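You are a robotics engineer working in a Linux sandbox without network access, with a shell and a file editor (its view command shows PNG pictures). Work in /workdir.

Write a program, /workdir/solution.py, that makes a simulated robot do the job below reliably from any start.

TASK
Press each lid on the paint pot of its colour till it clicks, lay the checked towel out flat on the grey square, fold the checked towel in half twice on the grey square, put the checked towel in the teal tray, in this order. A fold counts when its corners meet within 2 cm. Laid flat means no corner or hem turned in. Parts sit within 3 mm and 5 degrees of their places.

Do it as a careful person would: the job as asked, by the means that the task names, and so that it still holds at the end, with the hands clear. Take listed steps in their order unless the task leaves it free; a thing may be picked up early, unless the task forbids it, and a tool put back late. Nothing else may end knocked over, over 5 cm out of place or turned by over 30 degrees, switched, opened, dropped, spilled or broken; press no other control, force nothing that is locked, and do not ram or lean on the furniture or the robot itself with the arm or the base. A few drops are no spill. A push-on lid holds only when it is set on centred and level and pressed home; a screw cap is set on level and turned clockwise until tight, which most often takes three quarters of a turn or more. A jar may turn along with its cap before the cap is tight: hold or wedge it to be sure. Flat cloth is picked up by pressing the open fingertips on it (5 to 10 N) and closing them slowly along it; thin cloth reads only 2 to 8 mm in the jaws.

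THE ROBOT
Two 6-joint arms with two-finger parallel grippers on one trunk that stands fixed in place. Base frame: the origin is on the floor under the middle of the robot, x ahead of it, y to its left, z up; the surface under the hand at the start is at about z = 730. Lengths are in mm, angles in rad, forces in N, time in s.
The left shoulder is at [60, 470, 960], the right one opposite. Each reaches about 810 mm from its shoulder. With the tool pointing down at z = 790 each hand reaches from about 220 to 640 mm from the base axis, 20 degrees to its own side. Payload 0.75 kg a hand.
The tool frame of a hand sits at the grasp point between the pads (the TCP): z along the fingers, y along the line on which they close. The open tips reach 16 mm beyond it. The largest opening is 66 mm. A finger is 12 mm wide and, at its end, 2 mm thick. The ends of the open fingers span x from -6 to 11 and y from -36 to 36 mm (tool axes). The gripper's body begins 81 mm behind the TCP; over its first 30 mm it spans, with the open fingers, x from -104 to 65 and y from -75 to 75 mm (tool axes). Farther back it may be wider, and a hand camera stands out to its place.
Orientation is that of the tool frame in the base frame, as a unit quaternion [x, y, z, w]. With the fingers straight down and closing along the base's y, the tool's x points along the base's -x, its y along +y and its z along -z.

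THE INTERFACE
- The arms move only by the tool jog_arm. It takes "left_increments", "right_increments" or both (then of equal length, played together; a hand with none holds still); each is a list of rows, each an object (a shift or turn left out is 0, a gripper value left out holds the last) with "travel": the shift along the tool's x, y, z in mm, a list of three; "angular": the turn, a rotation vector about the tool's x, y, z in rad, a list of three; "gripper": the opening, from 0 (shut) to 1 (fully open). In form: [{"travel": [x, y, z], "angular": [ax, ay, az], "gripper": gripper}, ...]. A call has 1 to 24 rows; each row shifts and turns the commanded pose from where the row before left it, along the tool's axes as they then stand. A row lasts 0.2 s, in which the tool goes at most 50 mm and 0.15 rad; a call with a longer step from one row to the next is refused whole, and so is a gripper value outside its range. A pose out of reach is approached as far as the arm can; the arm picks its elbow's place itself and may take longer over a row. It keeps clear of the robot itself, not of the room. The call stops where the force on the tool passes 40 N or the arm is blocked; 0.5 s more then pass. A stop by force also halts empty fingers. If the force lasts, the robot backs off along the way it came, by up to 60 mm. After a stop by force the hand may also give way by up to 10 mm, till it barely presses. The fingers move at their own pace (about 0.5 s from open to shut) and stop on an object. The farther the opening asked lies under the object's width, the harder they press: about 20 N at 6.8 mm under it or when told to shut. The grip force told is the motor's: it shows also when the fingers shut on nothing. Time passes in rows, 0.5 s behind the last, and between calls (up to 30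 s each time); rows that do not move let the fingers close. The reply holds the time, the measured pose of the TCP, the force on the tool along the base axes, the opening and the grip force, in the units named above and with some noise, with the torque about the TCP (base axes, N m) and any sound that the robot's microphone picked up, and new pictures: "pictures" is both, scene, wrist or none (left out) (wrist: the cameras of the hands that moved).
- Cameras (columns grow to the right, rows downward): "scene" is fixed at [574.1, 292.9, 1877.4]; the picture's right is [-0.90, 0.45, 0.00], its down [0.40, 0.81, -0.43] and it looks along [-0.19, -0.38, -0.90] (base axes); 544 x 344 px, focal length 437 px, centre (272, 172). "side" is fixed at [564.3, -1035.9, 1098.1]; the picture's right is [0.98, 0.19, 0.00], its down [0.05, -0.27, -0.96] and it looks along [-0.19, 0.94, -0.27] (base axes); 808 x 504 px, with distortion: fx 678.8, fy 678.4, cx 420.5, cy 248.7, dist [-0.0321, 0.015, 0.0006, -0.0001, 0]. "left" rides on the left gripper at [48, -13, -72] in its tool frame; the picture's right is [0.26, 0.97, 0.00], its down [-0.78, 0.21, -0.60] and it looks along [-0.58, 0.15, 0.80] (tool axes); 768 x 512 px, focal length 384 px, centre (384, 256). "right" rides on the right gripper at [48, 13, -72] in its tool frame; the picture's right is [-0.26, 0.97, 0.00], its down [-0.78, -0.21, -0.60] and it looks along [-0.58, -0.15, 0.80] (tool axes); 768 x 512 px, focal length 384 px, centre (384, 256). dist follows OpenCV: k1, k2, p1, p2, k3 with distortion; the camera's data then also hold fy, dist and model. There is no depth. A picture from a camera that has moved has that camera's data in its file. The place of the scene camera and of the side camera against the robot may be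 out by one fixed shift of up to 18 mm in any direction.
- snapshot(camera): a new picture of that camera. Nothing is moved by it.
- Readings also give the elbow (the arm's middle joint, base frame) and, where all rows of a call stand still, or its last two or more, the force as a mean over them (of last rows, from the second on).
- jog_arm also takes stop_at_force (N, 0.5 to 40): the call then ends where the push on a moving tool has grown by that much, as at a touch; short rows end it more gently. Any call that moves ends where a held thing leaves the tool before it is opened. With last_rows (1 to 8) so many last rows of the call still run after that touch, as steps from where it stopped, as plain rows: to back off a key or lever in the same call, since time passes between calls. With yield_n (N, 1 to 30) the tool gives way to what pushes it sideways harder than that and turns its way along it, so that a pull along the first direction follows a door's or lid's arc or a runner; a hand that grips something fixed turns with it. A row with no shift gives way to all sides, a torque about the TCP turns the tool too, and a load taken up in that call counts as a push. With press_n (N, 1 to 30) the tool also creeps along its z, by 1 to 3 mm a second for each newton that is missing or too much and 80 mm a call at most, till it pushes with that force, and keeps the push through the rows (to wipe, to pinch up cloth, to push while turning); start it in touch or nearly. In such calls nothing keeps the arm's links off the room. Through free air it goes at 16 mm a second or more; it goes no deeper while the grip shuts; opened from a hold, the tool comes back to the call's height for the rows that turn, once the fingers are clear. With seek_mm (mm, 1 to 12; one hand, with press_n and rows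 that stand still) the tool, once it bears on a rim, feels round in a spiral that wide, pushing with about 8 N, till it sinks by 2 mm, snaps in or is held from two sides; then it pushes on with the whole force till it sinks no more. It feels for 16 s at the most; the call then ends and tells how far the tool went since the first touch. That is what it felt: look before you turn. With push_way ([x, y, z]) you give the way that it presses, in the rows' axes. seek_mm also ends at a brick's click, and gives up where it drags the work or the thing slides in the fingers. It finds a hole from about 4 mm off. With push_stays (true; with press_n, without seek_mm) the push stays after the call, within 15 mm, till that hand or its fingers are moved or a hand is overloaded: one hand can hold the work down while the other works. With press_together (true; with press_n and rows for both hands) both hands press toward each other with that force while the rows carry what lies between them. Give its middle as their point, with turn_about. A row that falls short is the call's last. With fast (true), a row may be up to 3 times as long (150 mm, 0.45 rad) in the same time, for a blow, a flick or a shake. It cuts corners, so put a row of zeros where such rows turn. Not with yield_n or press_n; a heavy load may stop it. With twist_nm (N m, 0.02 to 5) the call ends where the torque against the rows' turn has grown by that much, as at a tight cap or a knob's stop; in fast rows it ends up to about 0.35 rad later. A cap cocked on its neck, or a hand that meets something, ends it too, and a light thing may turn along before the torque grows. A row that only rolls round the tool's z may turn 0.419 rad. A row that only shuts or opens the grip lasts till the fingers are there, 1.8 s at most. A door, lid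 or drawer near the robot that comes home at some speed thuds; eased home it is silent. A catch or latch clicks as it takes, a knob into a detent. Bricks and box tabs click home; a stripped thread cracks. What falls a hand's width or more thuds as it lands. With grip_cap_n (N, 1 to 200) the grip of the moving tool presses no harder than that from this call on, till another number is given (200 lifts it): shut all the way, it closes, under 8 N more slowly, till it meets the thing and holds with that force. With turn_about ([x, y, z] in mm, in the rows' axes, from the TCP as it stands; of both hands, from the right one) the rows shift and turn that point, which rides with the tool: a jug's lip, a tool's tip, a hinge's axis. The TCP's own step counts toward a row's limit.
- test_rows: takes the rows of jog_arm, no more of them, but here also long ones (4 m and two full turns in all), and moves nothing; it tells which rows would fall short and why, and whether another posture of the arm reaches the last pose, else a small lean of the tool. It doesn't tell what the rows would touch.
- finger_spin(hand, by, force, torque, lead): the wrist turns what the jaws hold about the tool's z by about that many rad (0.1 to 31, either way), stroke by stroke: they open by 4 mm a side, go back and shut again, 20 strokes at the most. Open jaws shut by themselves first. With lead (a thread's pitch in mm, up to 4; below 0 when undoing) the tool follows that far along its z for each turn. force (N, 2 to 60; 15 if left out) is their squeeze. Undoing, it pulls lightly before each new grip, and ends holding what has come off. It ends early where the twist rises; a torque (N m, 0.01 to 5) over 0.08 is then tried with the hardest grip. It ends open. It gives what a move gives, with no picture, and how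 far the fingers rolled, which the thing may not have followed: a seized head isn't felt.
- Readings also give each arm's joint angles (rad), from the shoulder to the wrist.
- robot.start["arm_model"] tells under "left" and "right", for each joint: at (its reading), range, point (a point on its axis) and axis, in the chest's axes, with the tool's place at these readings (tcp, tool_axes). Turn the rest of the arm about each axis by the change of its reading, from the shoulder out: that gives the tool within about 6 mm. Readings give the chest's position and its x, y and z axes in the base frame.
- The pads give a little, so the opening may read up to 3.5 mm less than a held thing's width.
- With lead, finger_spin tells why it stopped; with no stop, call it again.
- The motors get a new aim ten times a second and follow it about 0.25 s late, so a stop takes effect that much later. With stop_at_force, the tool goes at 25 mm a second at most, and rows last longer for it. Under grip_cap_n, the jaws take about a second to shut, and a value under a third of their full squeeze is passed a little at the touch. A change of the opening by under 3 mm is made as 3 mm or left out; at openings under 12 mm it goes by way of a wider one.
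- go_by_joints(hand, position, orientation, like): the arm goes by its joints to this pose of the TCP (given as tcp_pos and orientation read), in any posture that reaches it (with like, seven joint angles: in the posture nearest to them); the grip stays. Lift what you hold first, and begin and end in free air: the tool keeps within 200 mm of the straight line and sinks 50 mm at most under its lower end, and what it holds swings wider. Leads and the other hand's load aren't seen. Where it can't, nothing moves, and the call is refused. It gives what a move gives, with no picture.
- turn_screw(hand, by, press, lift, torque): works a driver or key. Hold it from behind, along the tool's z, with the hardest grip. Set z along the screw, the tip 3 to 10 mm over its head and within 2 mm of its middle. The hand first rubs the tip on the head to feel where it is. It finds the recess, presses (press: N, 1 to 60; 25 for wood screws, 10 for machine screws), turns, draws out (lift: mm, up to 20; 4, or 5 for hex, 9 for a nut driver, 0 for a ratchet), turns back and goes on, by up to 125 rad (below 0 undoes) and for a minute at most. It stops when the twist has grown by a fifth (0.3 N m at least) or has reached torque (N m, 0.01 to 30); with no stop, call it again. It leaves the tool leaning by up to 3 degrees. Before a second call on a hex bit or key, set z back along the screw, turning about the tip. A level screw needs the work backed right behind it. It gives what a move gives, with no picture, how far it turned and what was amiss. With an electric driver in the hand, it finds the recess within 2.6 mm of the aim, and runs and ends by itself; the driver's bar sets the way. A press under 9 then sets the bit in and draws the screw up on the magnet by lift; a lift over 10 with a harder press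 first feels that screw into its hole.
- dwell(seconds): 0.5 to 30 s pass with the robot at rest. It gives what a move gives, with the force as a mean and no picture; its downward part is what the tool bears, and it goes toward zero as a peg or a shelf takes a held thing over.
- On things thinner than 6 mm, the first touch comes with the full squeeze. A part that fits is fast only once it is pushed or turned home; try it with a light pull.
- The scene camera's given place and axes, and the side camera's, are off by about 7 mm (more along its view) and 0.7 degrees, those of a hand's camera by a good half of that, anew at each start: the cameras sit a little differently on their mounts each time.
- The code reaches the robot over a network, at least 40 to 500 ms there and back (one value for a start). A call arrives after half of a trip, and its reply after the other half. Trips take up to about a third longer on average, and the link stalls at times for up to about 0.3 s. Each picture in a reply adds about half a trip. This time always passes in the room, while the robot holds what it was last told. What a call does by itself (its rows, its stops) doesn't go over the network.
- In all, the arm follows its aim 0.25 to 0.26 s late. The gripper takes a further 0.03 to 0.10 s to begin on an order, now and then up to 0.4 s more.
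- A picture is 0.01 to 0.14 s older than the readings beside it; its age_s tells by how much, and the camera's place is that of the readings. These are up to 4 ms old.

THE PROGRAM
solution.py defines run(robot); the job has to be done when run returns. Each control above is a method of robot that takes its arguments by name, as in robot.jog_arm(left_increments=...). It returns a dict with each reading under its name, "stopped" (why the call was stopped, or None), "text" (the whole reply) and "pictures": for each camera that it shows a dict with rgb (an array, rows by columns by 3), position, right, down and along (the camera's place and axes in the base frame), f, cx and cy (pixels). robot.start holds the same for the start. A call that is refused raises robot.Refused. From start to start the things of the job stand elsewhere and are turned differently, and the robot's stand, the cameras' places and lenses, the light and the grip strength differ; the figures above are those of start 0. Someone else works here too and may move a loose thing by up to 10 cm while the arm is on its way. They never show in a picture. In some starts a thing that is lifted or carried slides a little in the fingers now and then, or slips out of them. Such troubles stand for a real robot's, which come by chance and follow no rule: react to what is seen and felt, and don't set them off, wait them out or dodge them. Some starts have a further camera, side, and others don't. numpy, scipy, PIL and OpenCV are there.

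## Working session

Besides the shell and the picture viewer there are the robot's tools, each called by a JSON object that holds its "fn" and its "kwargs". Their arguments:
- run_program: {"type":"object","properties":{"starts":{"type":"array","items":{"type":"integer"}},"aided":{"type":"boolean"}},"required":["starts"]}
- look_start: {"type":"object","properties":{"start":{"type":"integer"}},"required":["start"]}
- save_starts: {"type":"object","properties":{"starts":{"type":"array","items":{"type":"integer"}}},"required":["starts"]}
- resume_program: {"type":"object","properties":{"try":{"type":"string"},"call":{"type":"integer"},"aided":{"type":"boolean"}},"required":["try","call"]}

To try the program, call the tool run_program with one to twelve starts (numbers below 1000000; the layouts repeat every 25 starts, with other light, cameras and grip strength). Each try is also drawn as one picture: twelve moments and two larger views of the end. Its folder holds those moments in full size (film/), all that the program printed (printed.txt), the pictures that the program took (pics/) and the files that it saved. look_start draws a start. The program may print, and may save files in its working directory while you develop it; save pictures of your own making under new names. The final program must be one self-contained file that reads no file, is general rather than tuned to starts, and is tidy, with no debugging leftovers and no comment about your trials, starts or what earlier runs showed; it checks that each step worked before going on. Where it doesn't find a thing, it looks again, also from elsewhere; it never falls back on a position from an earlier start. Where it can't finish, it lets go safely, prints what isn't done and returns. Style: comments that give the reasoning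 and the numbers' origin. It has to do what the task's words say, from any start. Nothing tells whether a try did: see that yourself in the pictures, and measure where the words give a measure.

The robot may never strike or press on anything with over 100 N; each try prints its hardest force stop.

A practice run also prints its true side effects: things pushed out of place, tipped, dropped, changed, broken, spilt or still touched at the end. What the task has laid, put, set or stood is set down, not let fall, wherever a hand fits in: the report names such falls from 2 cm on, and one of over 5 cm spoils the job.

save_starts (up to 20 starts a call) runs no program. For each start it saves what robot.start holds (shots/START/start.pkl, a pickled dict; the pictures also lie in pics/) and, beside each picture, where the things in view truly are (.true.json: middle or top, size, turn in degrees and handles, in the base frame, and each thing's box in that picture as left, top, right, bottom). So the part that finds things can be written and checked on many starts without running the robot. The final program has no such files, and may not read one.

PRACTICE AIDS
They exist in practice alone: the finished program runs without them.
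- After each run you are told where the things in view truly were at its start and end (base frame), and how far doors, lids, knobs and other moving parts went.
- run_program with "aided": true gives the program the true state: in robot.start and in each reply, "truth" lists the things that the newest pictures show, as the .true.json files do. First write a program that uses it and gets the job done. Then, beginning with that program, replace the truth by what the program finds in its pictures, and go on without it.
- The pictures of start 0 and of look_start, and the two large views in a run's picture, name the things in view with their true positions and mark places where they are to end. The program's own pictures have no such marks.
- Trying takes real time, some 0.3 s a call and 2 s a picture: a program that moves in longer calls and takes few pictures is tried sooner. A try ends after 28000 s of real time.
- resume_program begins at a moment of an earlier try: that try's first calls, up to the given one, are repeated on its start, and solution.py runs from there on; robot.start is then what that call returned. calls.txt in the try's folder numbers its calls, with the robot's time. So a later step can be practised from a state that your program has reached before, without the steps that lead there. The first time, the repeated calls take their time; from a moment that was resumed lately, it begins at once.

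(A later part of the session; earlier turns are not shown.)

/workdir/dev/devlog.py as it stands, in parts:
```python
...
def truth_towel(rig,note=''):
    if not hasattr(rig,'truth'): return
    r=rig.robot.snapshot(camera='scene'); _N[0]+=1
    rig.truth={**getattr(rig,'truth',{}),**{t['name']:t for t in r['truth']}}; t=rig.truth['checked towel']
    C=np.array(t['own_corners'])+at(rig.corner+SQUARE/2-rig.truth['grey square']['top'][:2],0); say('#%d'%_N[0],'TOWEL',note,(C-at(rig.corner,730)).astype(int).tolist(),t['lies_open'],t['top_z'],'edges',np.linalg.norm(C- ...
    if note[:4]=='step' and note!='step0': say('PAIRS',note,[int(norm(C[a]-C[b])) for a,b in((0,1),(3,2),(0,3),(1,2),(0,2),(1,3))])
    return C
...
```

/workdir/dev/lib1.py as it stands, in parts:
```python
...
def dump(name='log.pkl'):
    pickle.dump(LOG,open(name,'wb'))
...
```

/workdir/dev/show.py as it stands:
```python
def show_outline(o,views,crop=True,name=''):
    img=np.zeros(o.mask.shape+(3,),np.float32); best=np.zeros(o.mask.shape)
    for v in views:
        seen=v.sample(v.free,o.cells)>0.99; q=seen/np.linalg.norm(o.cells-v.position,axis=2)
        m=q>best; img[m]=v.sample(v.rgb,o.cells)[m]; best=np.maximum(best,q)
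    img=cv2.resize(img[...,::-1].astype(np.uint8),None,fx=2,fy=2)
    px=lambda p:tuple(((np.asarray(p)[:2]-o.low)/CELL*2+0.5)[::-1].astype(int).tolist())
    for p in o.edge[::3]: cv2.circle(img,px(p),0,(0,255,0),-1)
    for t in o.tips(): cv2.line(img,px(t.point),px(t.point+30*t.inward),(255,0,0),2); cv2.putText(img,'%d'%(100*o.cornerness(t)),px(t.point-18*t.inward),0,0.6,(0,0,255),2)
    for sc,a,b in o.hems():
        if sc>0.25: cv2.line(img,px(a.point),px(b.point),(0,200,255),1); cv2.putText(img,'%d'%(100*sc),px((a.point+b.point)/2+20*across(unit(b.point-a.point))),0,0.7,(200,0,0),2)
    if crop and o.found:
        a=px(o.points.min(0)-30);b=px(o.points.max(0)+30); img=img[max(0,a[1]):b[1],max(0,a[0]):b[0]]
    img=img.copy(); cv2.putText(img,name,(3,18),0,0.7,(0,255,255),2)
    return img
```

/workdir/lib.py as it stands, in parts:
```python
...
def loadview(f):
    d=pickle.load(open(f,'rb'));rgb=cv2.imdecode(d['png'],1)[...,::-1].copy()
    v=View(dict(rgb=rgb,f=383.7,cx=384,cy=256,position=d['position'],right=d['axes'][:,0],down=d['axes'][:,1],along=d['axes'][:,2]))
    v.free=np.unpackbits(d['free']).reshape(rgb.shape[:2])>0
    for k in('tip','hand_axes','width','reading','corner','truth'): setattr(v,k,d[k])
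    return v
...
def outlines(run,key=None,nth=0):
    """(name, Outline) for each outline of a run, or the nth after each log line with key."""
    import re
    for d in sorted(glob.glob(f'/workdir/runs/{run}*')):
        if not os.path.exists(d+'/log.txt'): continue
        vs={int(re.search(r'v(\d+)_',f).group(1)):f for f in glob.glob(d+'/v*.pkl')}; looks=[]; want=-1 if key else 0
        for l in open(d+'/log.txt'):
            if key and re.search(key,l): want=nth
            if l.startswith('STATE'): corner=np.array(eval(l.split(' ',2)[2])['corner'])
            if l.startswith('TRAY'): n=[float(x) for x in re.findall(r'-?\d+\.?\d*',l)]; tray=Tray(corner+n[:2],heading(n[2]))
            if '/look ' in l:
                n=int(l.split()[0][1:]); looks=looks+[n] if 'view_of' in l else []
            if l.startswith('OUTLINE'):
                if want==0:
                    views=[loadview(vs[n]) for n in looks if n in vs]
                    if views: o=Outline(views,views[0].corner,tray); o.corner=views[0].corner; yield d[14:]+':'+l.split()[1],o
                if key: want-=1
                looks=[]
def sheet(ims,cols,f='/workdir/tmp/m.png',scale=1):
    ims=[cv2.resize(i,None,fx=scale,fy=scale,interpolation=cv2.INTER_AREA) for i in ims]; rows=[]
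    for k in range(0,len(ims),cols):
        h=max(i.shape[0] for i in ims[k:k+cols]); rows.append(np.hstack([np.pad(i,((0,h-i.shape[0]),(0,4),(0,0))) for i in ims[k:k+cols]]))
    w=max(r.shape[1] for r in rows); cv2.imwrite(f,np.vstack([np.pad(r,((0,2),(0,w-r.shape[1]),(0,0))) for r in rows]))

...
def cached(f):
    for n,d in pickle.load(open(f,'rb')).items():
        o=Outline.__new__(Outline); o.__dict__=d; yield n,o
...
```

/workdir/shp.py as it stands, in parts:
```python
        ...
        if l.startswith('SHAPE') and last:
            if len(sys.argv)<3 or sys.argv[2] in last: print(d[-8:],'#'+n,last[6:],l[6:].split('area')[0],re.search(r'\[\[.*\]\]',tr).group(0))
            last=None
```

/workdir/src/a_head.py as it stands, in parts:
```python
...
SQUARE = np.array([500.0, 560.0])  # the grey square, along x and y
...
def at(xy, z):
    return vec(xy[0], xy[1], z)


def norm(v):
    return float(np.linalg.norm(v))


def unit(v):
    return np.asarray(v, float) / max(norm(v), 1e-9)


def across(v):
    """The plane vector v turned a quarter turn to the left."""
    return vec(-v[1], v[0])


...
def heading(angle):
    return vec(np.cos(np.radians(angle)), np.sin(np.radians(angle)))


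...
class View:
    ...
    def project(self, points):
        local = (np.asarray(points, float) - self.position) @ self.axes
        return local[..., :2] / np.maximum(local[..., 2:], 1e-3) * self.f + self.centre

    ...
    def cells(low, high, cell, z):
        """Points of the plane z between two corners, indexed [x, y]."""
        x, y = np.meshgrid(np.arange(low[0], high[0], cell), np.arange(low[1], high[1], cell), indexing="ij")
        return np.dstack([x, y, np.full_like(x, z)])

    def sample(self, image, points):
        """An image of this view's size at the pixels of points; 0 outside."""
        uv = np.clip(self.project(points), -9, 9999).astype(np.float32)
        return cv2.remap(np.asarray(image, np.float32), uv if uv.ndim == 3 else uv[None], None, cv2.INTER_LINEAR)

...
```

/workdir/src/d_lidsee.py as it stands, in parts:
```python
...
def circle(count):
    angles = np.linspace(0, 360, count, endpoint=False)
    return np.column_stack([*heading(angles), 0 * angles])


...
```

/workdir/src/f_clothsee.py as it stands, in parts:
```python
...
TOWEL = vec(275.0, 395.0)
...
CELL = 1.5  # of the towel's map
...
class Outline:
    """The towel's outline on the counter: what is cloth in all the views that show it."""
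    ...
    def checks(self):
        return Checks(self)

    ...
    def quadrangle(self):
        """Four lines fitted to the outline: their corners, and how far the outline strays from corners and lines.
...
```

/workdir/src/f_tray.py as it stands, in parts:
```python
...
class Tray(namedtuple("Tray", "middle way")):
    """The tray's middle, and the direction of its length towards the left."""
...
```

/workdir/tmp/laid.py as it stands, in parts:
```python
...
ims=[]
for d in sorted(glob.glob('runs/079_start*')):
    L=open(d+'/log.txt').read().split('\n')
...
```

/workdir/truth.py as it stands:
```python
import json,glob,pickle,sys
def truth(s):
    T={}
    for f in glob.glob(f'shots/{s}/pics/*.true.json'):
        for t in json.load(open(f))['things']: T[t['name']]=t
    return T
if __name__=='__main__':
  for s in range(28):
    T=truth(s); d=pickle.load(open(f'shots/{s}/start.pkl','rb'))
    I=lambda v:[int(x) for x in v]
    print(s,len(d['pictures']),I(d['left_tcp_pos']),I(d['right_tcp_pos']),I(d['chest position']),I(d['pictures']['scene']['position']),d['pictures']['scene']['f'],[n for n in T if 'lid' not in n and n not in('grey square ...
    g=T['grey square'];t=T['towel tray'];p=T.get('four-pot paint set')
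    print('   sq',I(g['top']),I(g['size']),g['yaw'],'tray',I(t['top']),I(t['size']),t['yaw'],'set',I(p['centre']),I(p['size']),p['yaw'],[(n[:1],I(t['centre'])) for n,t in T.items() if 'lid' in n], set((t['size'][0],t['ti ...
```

View /workdir/tmp/m.png

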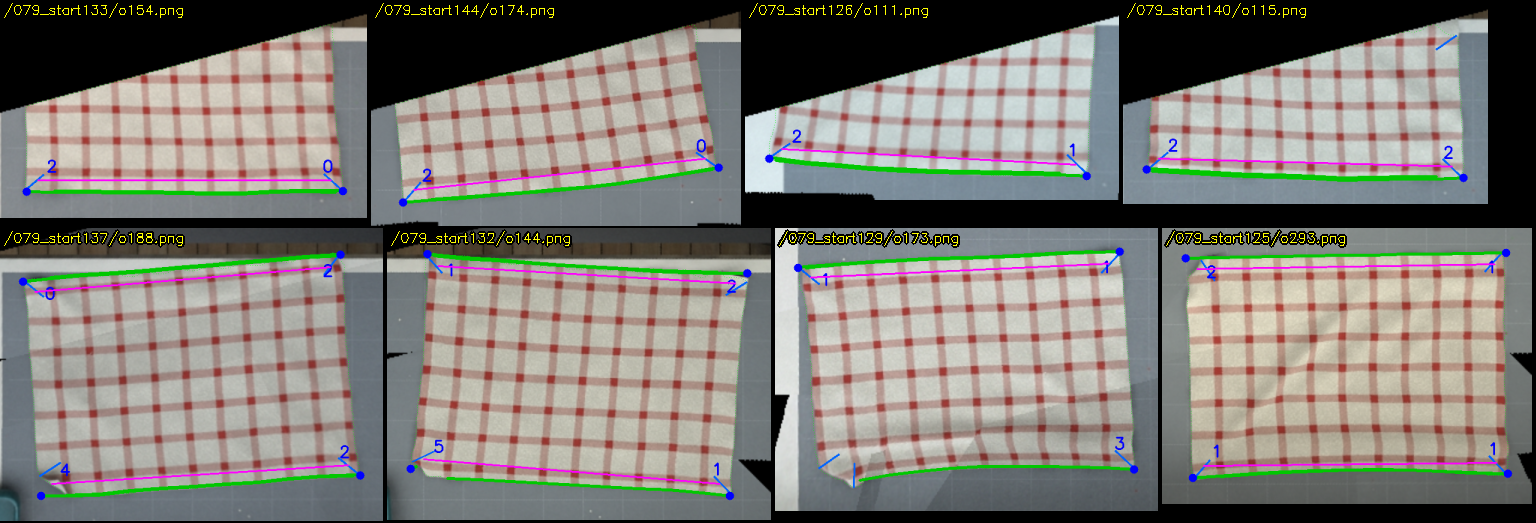

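```bash
cd /workdir && cat > tmp/crop.py <<'EOF'
import sys; sys.path.insert(0,'/workdir')
from lib import *
import re
# crops round true corner k in all views of a start between calls a and b
def crops(d,k,a,b,half=45):
    out=[]; C=None; T=[]
    for l in open(d+'/log.txt'):
        if ' TOWEL ' in l: T.append((int(l.split()[0][1:]),np.array(eval(re.search(r'\[\[.*\]\]',l).group(0)))))
    for f in sorted(glob.glob(d+'/v*.pkl')):
        n=int(re.search(r'v(\d+)_',f).group(1))
        if not a<=n<=b: continue
        v=loadview(f); t=v.truth.get('checked towel')
        if t is None: continue
        sq=v.truth['grey square']['top']; c=np.array(t['own_corners'][k])+at(v.corner+SQUARE/2-sq[:2],0)
        uv=v.project(c); dist=norm(c-v.position); r=int(half*v.f/dist)
        if not(10<uv[0]<758 and 10<uv[1]<502) or not v.free[int(uv[1]),int(uv[0])] or dist>620: continue
        img=cv2.getRectSubPix(v.rgb[...,::-1].copy(),(2*r,2*r),tuple(map(float,uv))); img=cv2.resize(img,(220,220),interpolation=cv2.INTER_CUBIC)
        cv2.circle(img,(110,110),3,(255,0,0),-1); cv2.putText(img,'%s #%d z%d'%(d[-3:],n,c[2]-730),(3,14),0,0.5,(0,255,255),1); out.append(img)
    return out
ims=[]
for a in sys.argv[1:]:
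    s,k,x,y=a.split(':'); ims+=crops('runs/079_start'+s,int(k),int(x),int(y))[:16]
sheet(ims,8)
EOF
python3 tmp/crop.py 137:3:20:200 132:1:20:200 129:1:20:200 125:3:100:380
```

```text
(no output)
```

View /workdir/tmp/m.png

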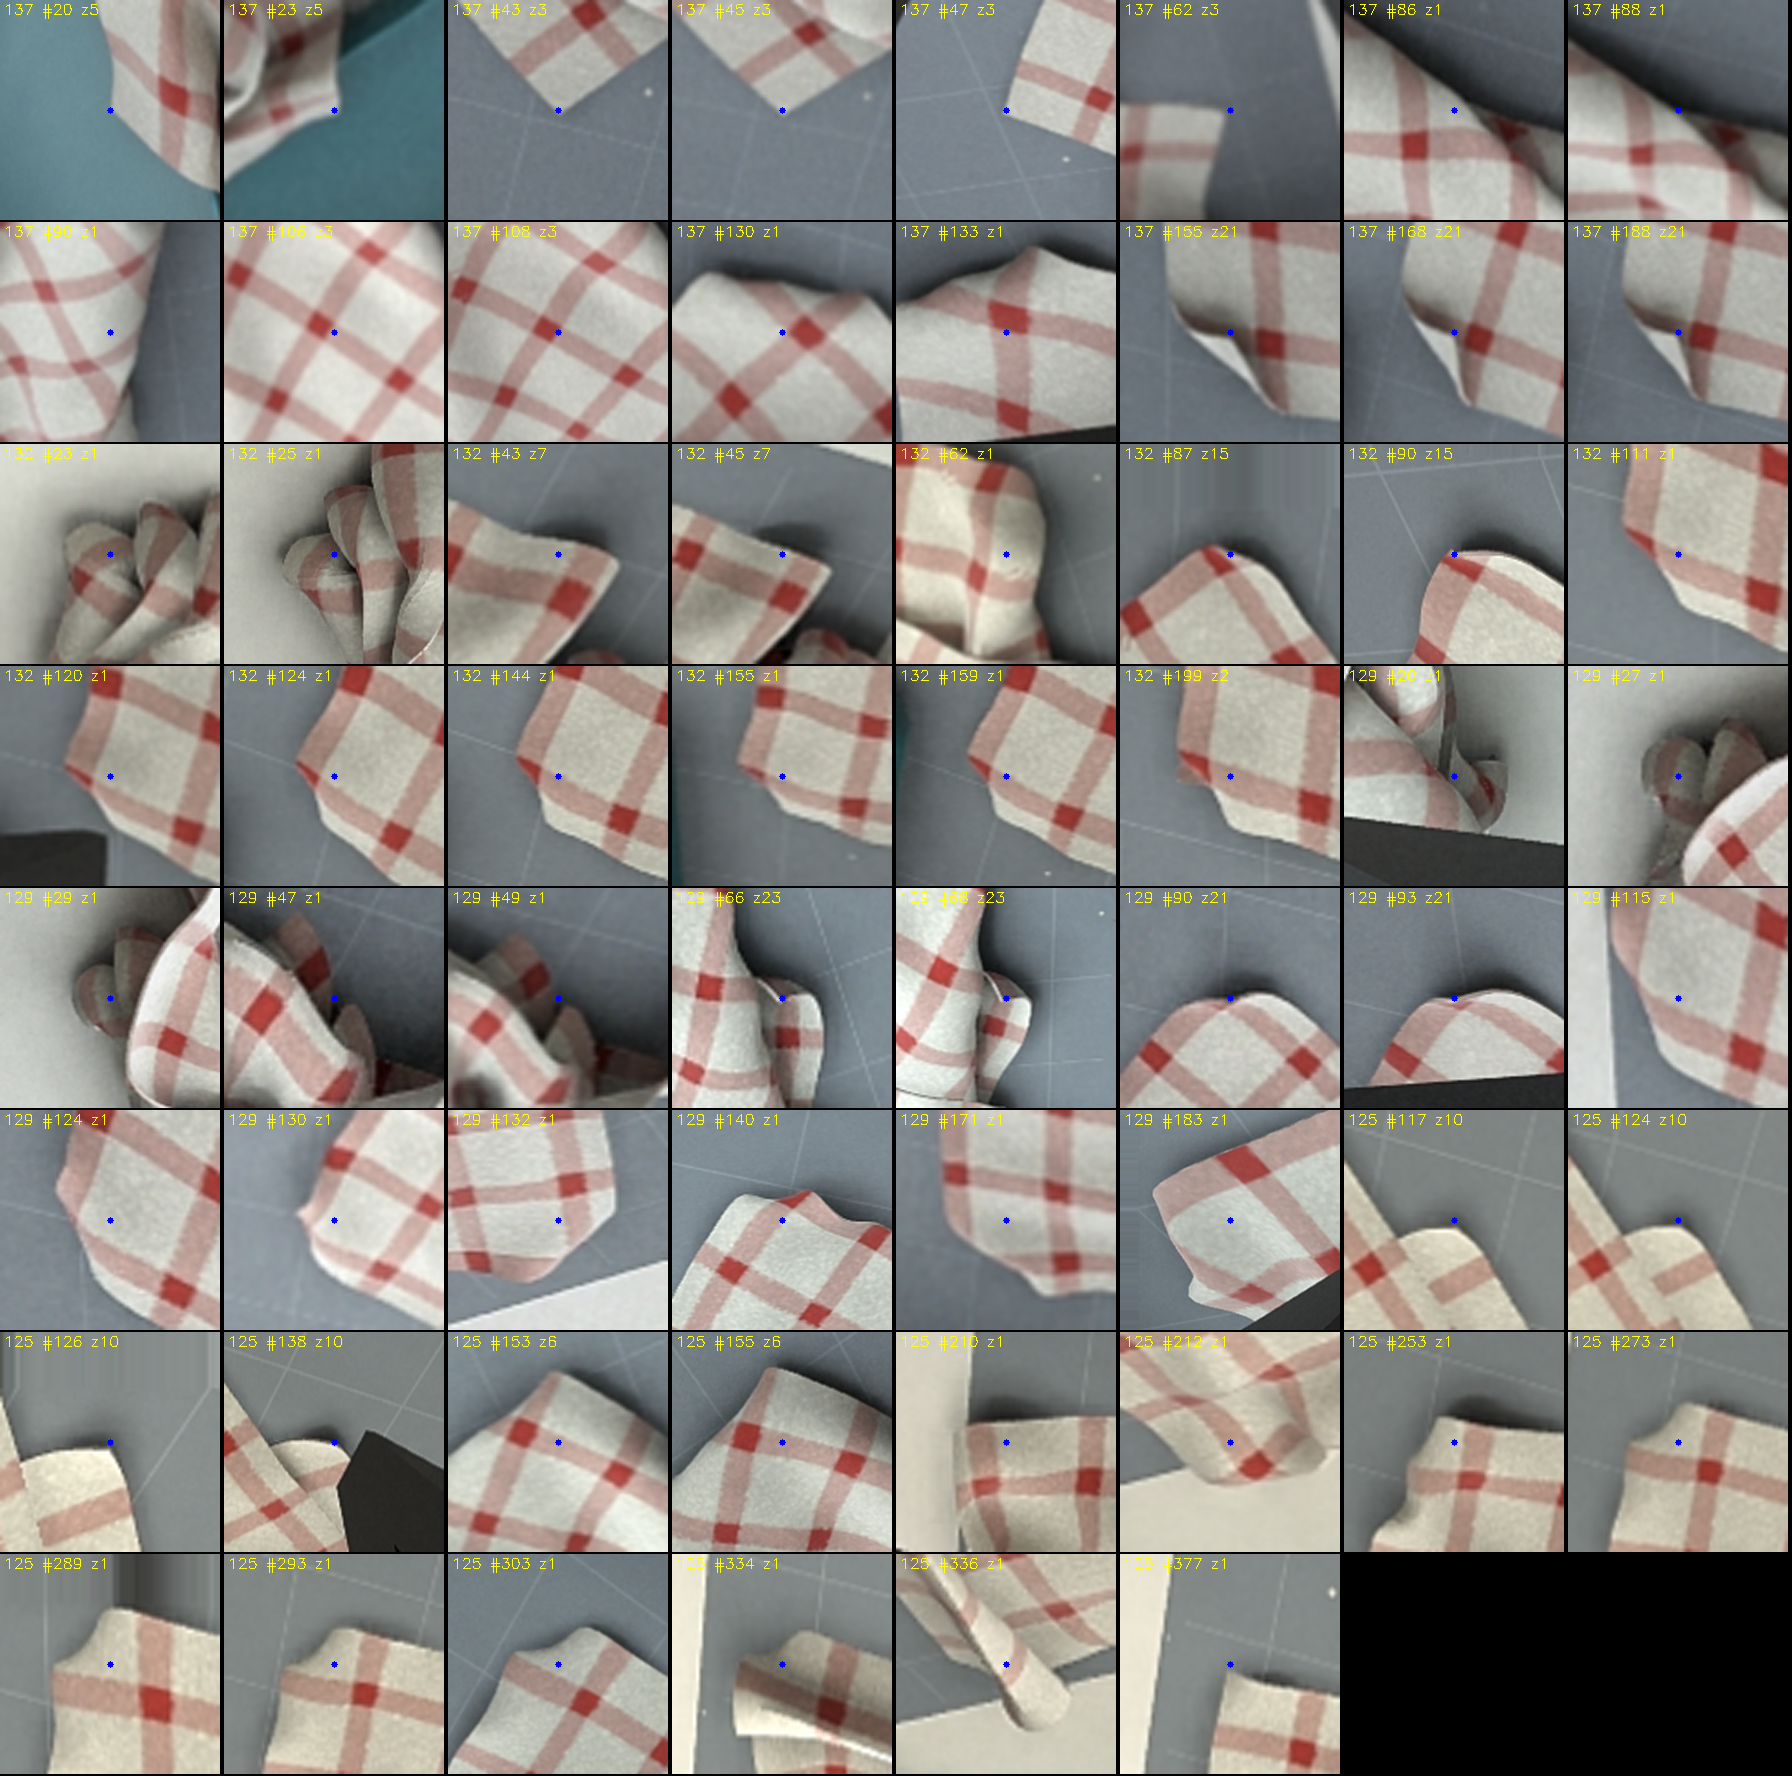

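```bash
cd /workdir && cat > tmp/flats.py <<'EOF'
import sys; sys.path.insert(0,'/workdir')
from lib import *
import re
out={}
for run in ('079','075','074','077'):
  for d in sorted(glob.glob(f'/workdir/runs/{run}_*')):
    vs={int(re.search(r'v(\d+)_',f).group(1)):f for f in glob.glob(d+'/v*.pkl')}; looks=[]; C=None; corner=None; tray=None
    for l in open(d+'/log.txt'):
        if l.startswith('STATE'): corner=np.array(eval(l.split(' ',2)[2])['corner'])
        if l.startswith('TRAY'): n=[float(x) for x in re.findall(r'-?\d+\.?\d*',l)]; tray=n
        if '/look ' in l:
            n=int(l.split()[0][1:]); looks=looks+[n] if 'view_of' in l else []
        if ' TOWEL ' in l: C=np.array(eval(re.search(r'\[\[.*\]\]',l).group(0))); kind=l.split()[2]; op=float(l.split(']]')[1].split()[0])
        if l.startswith('OUTLINE'): last,looks=looks,[]; name=d[14:].replace('_start','s')+':'+l.split()[1]; fresh=True
        if l.startswith('SHAPE [275') and fresh and C is not None and kind=='step0' and op>0.88 and tray:
            fresh=False
            views=[loadview(vs[n]) for n in last if n in vs]; c=views[0].corner; T=Tray(c+tray[:2],heading(tray[2])); o=Outline(views,c,T); o.corner=c; o.tray=T; o.C=C+at(c,0); o.op=op
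            img=np.zeros(o.mask.shape+(3,),np.float32); best=np.zeros(o.mask.shape)
            for v in views:
                seen=v.sample(v.free,o.cells)>0.99; q=seen/np.linalg.norm(o.cells-v.position,axis=2); m=q>best; img[m]=v.sample(v.rgb,o.cells)[m]; best=np.maximum(best,q)
            o.img=img.astype(np.uint8); o.cells=o.cells.astype(np.float32); o.redness=o.redness.astype(np.float32); o.tray=tuple(T); out[name]=o.__dict__
pickle.dump(out,open('/workdir/tmp/flats.pkl','wb')); print(len(out))
EOF
time python3 tmp/flats.py
cat > tmp/dents.py <<'EOF'
import sys; sys.path.insert(0,'/workdir')
from lib import *
rows=[]
for n,o in cached('/workdir/tmp/flats.pkl'):
    cs,dent,wave=o.quadrangle()
    if not np.isfinite(dent): continue
    for k,c in enumerate(cs):
        N,O=[],[]
        for w in (unit(cs[k-1]-c),unit(cs[(k+1)%4]-c)):
            al,asd=(o.edge-c)@w,(o.edge-c)@across(w)
            p=o.edge[(abs(al-85)<40)&(abs(asd)<25)]
            if len(p)<10: break
            l=cv2.fitLine(p.astype(np.float32),cv2.DIST_L2,0,.01,.01).ravel(); N.append(across(l[:2])); O.append(N[-1]@l[2:])
        else:
            p=np.linalg.solve(N,O); ld=np.linalg.norm(o.edge-p,axis=1).min(); gd=np.linalg.norm(o.edge-c,axis=1).min()
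            t=o.C[np.linalg.norm(o.C[:,:2]-p,axis=1).argmin()]
            near=[x for x in o.checks.corners if norm(x.point-p)<25]
            sd=np.linalg.norm(o.edge-near[0].point,axis=1).min() if near else -1
            i=((p-o.low)/CELL).astype(int); crop=cv2.getRectSubPix(o.img[...,::-1].copy(),(70,70),(float(i[1]),float(i[0])))
            rows.append((ld,gd,norm(t[:2]-p),t[2],near[0].error if near else -1,sd,n,crop))
rows.sort(key=lambda r:-r[0]); ims=[]
for r in rows:
    if r[0]>6.5 or r[2]>9 or r[4]<0:
        im=cv2.resize(r[7],(160,160),interpolation=cv2.INTER_CUBIC); cv2.putText(im,'%.0f g%.0f t%.0f z%d'%r[:4],(2,13),0,0.45,(0,255,255),1); cv2.putText(im,'e%.0f s%.0f'%r[4:6],(2,30),0,0.45,(0,255,255),1); cv2.putText(im,r[6][1:],(2,155),0,0.45,(0,255,255),1); ims.append(im)
print(len(rows),len(ims)); sheet(ims[:108],12)
EOF
python3 tmp/dents.py
```

```text
80
320 84
real	0m33.960s
user	0m30.265s
sys	0m5.196s
```

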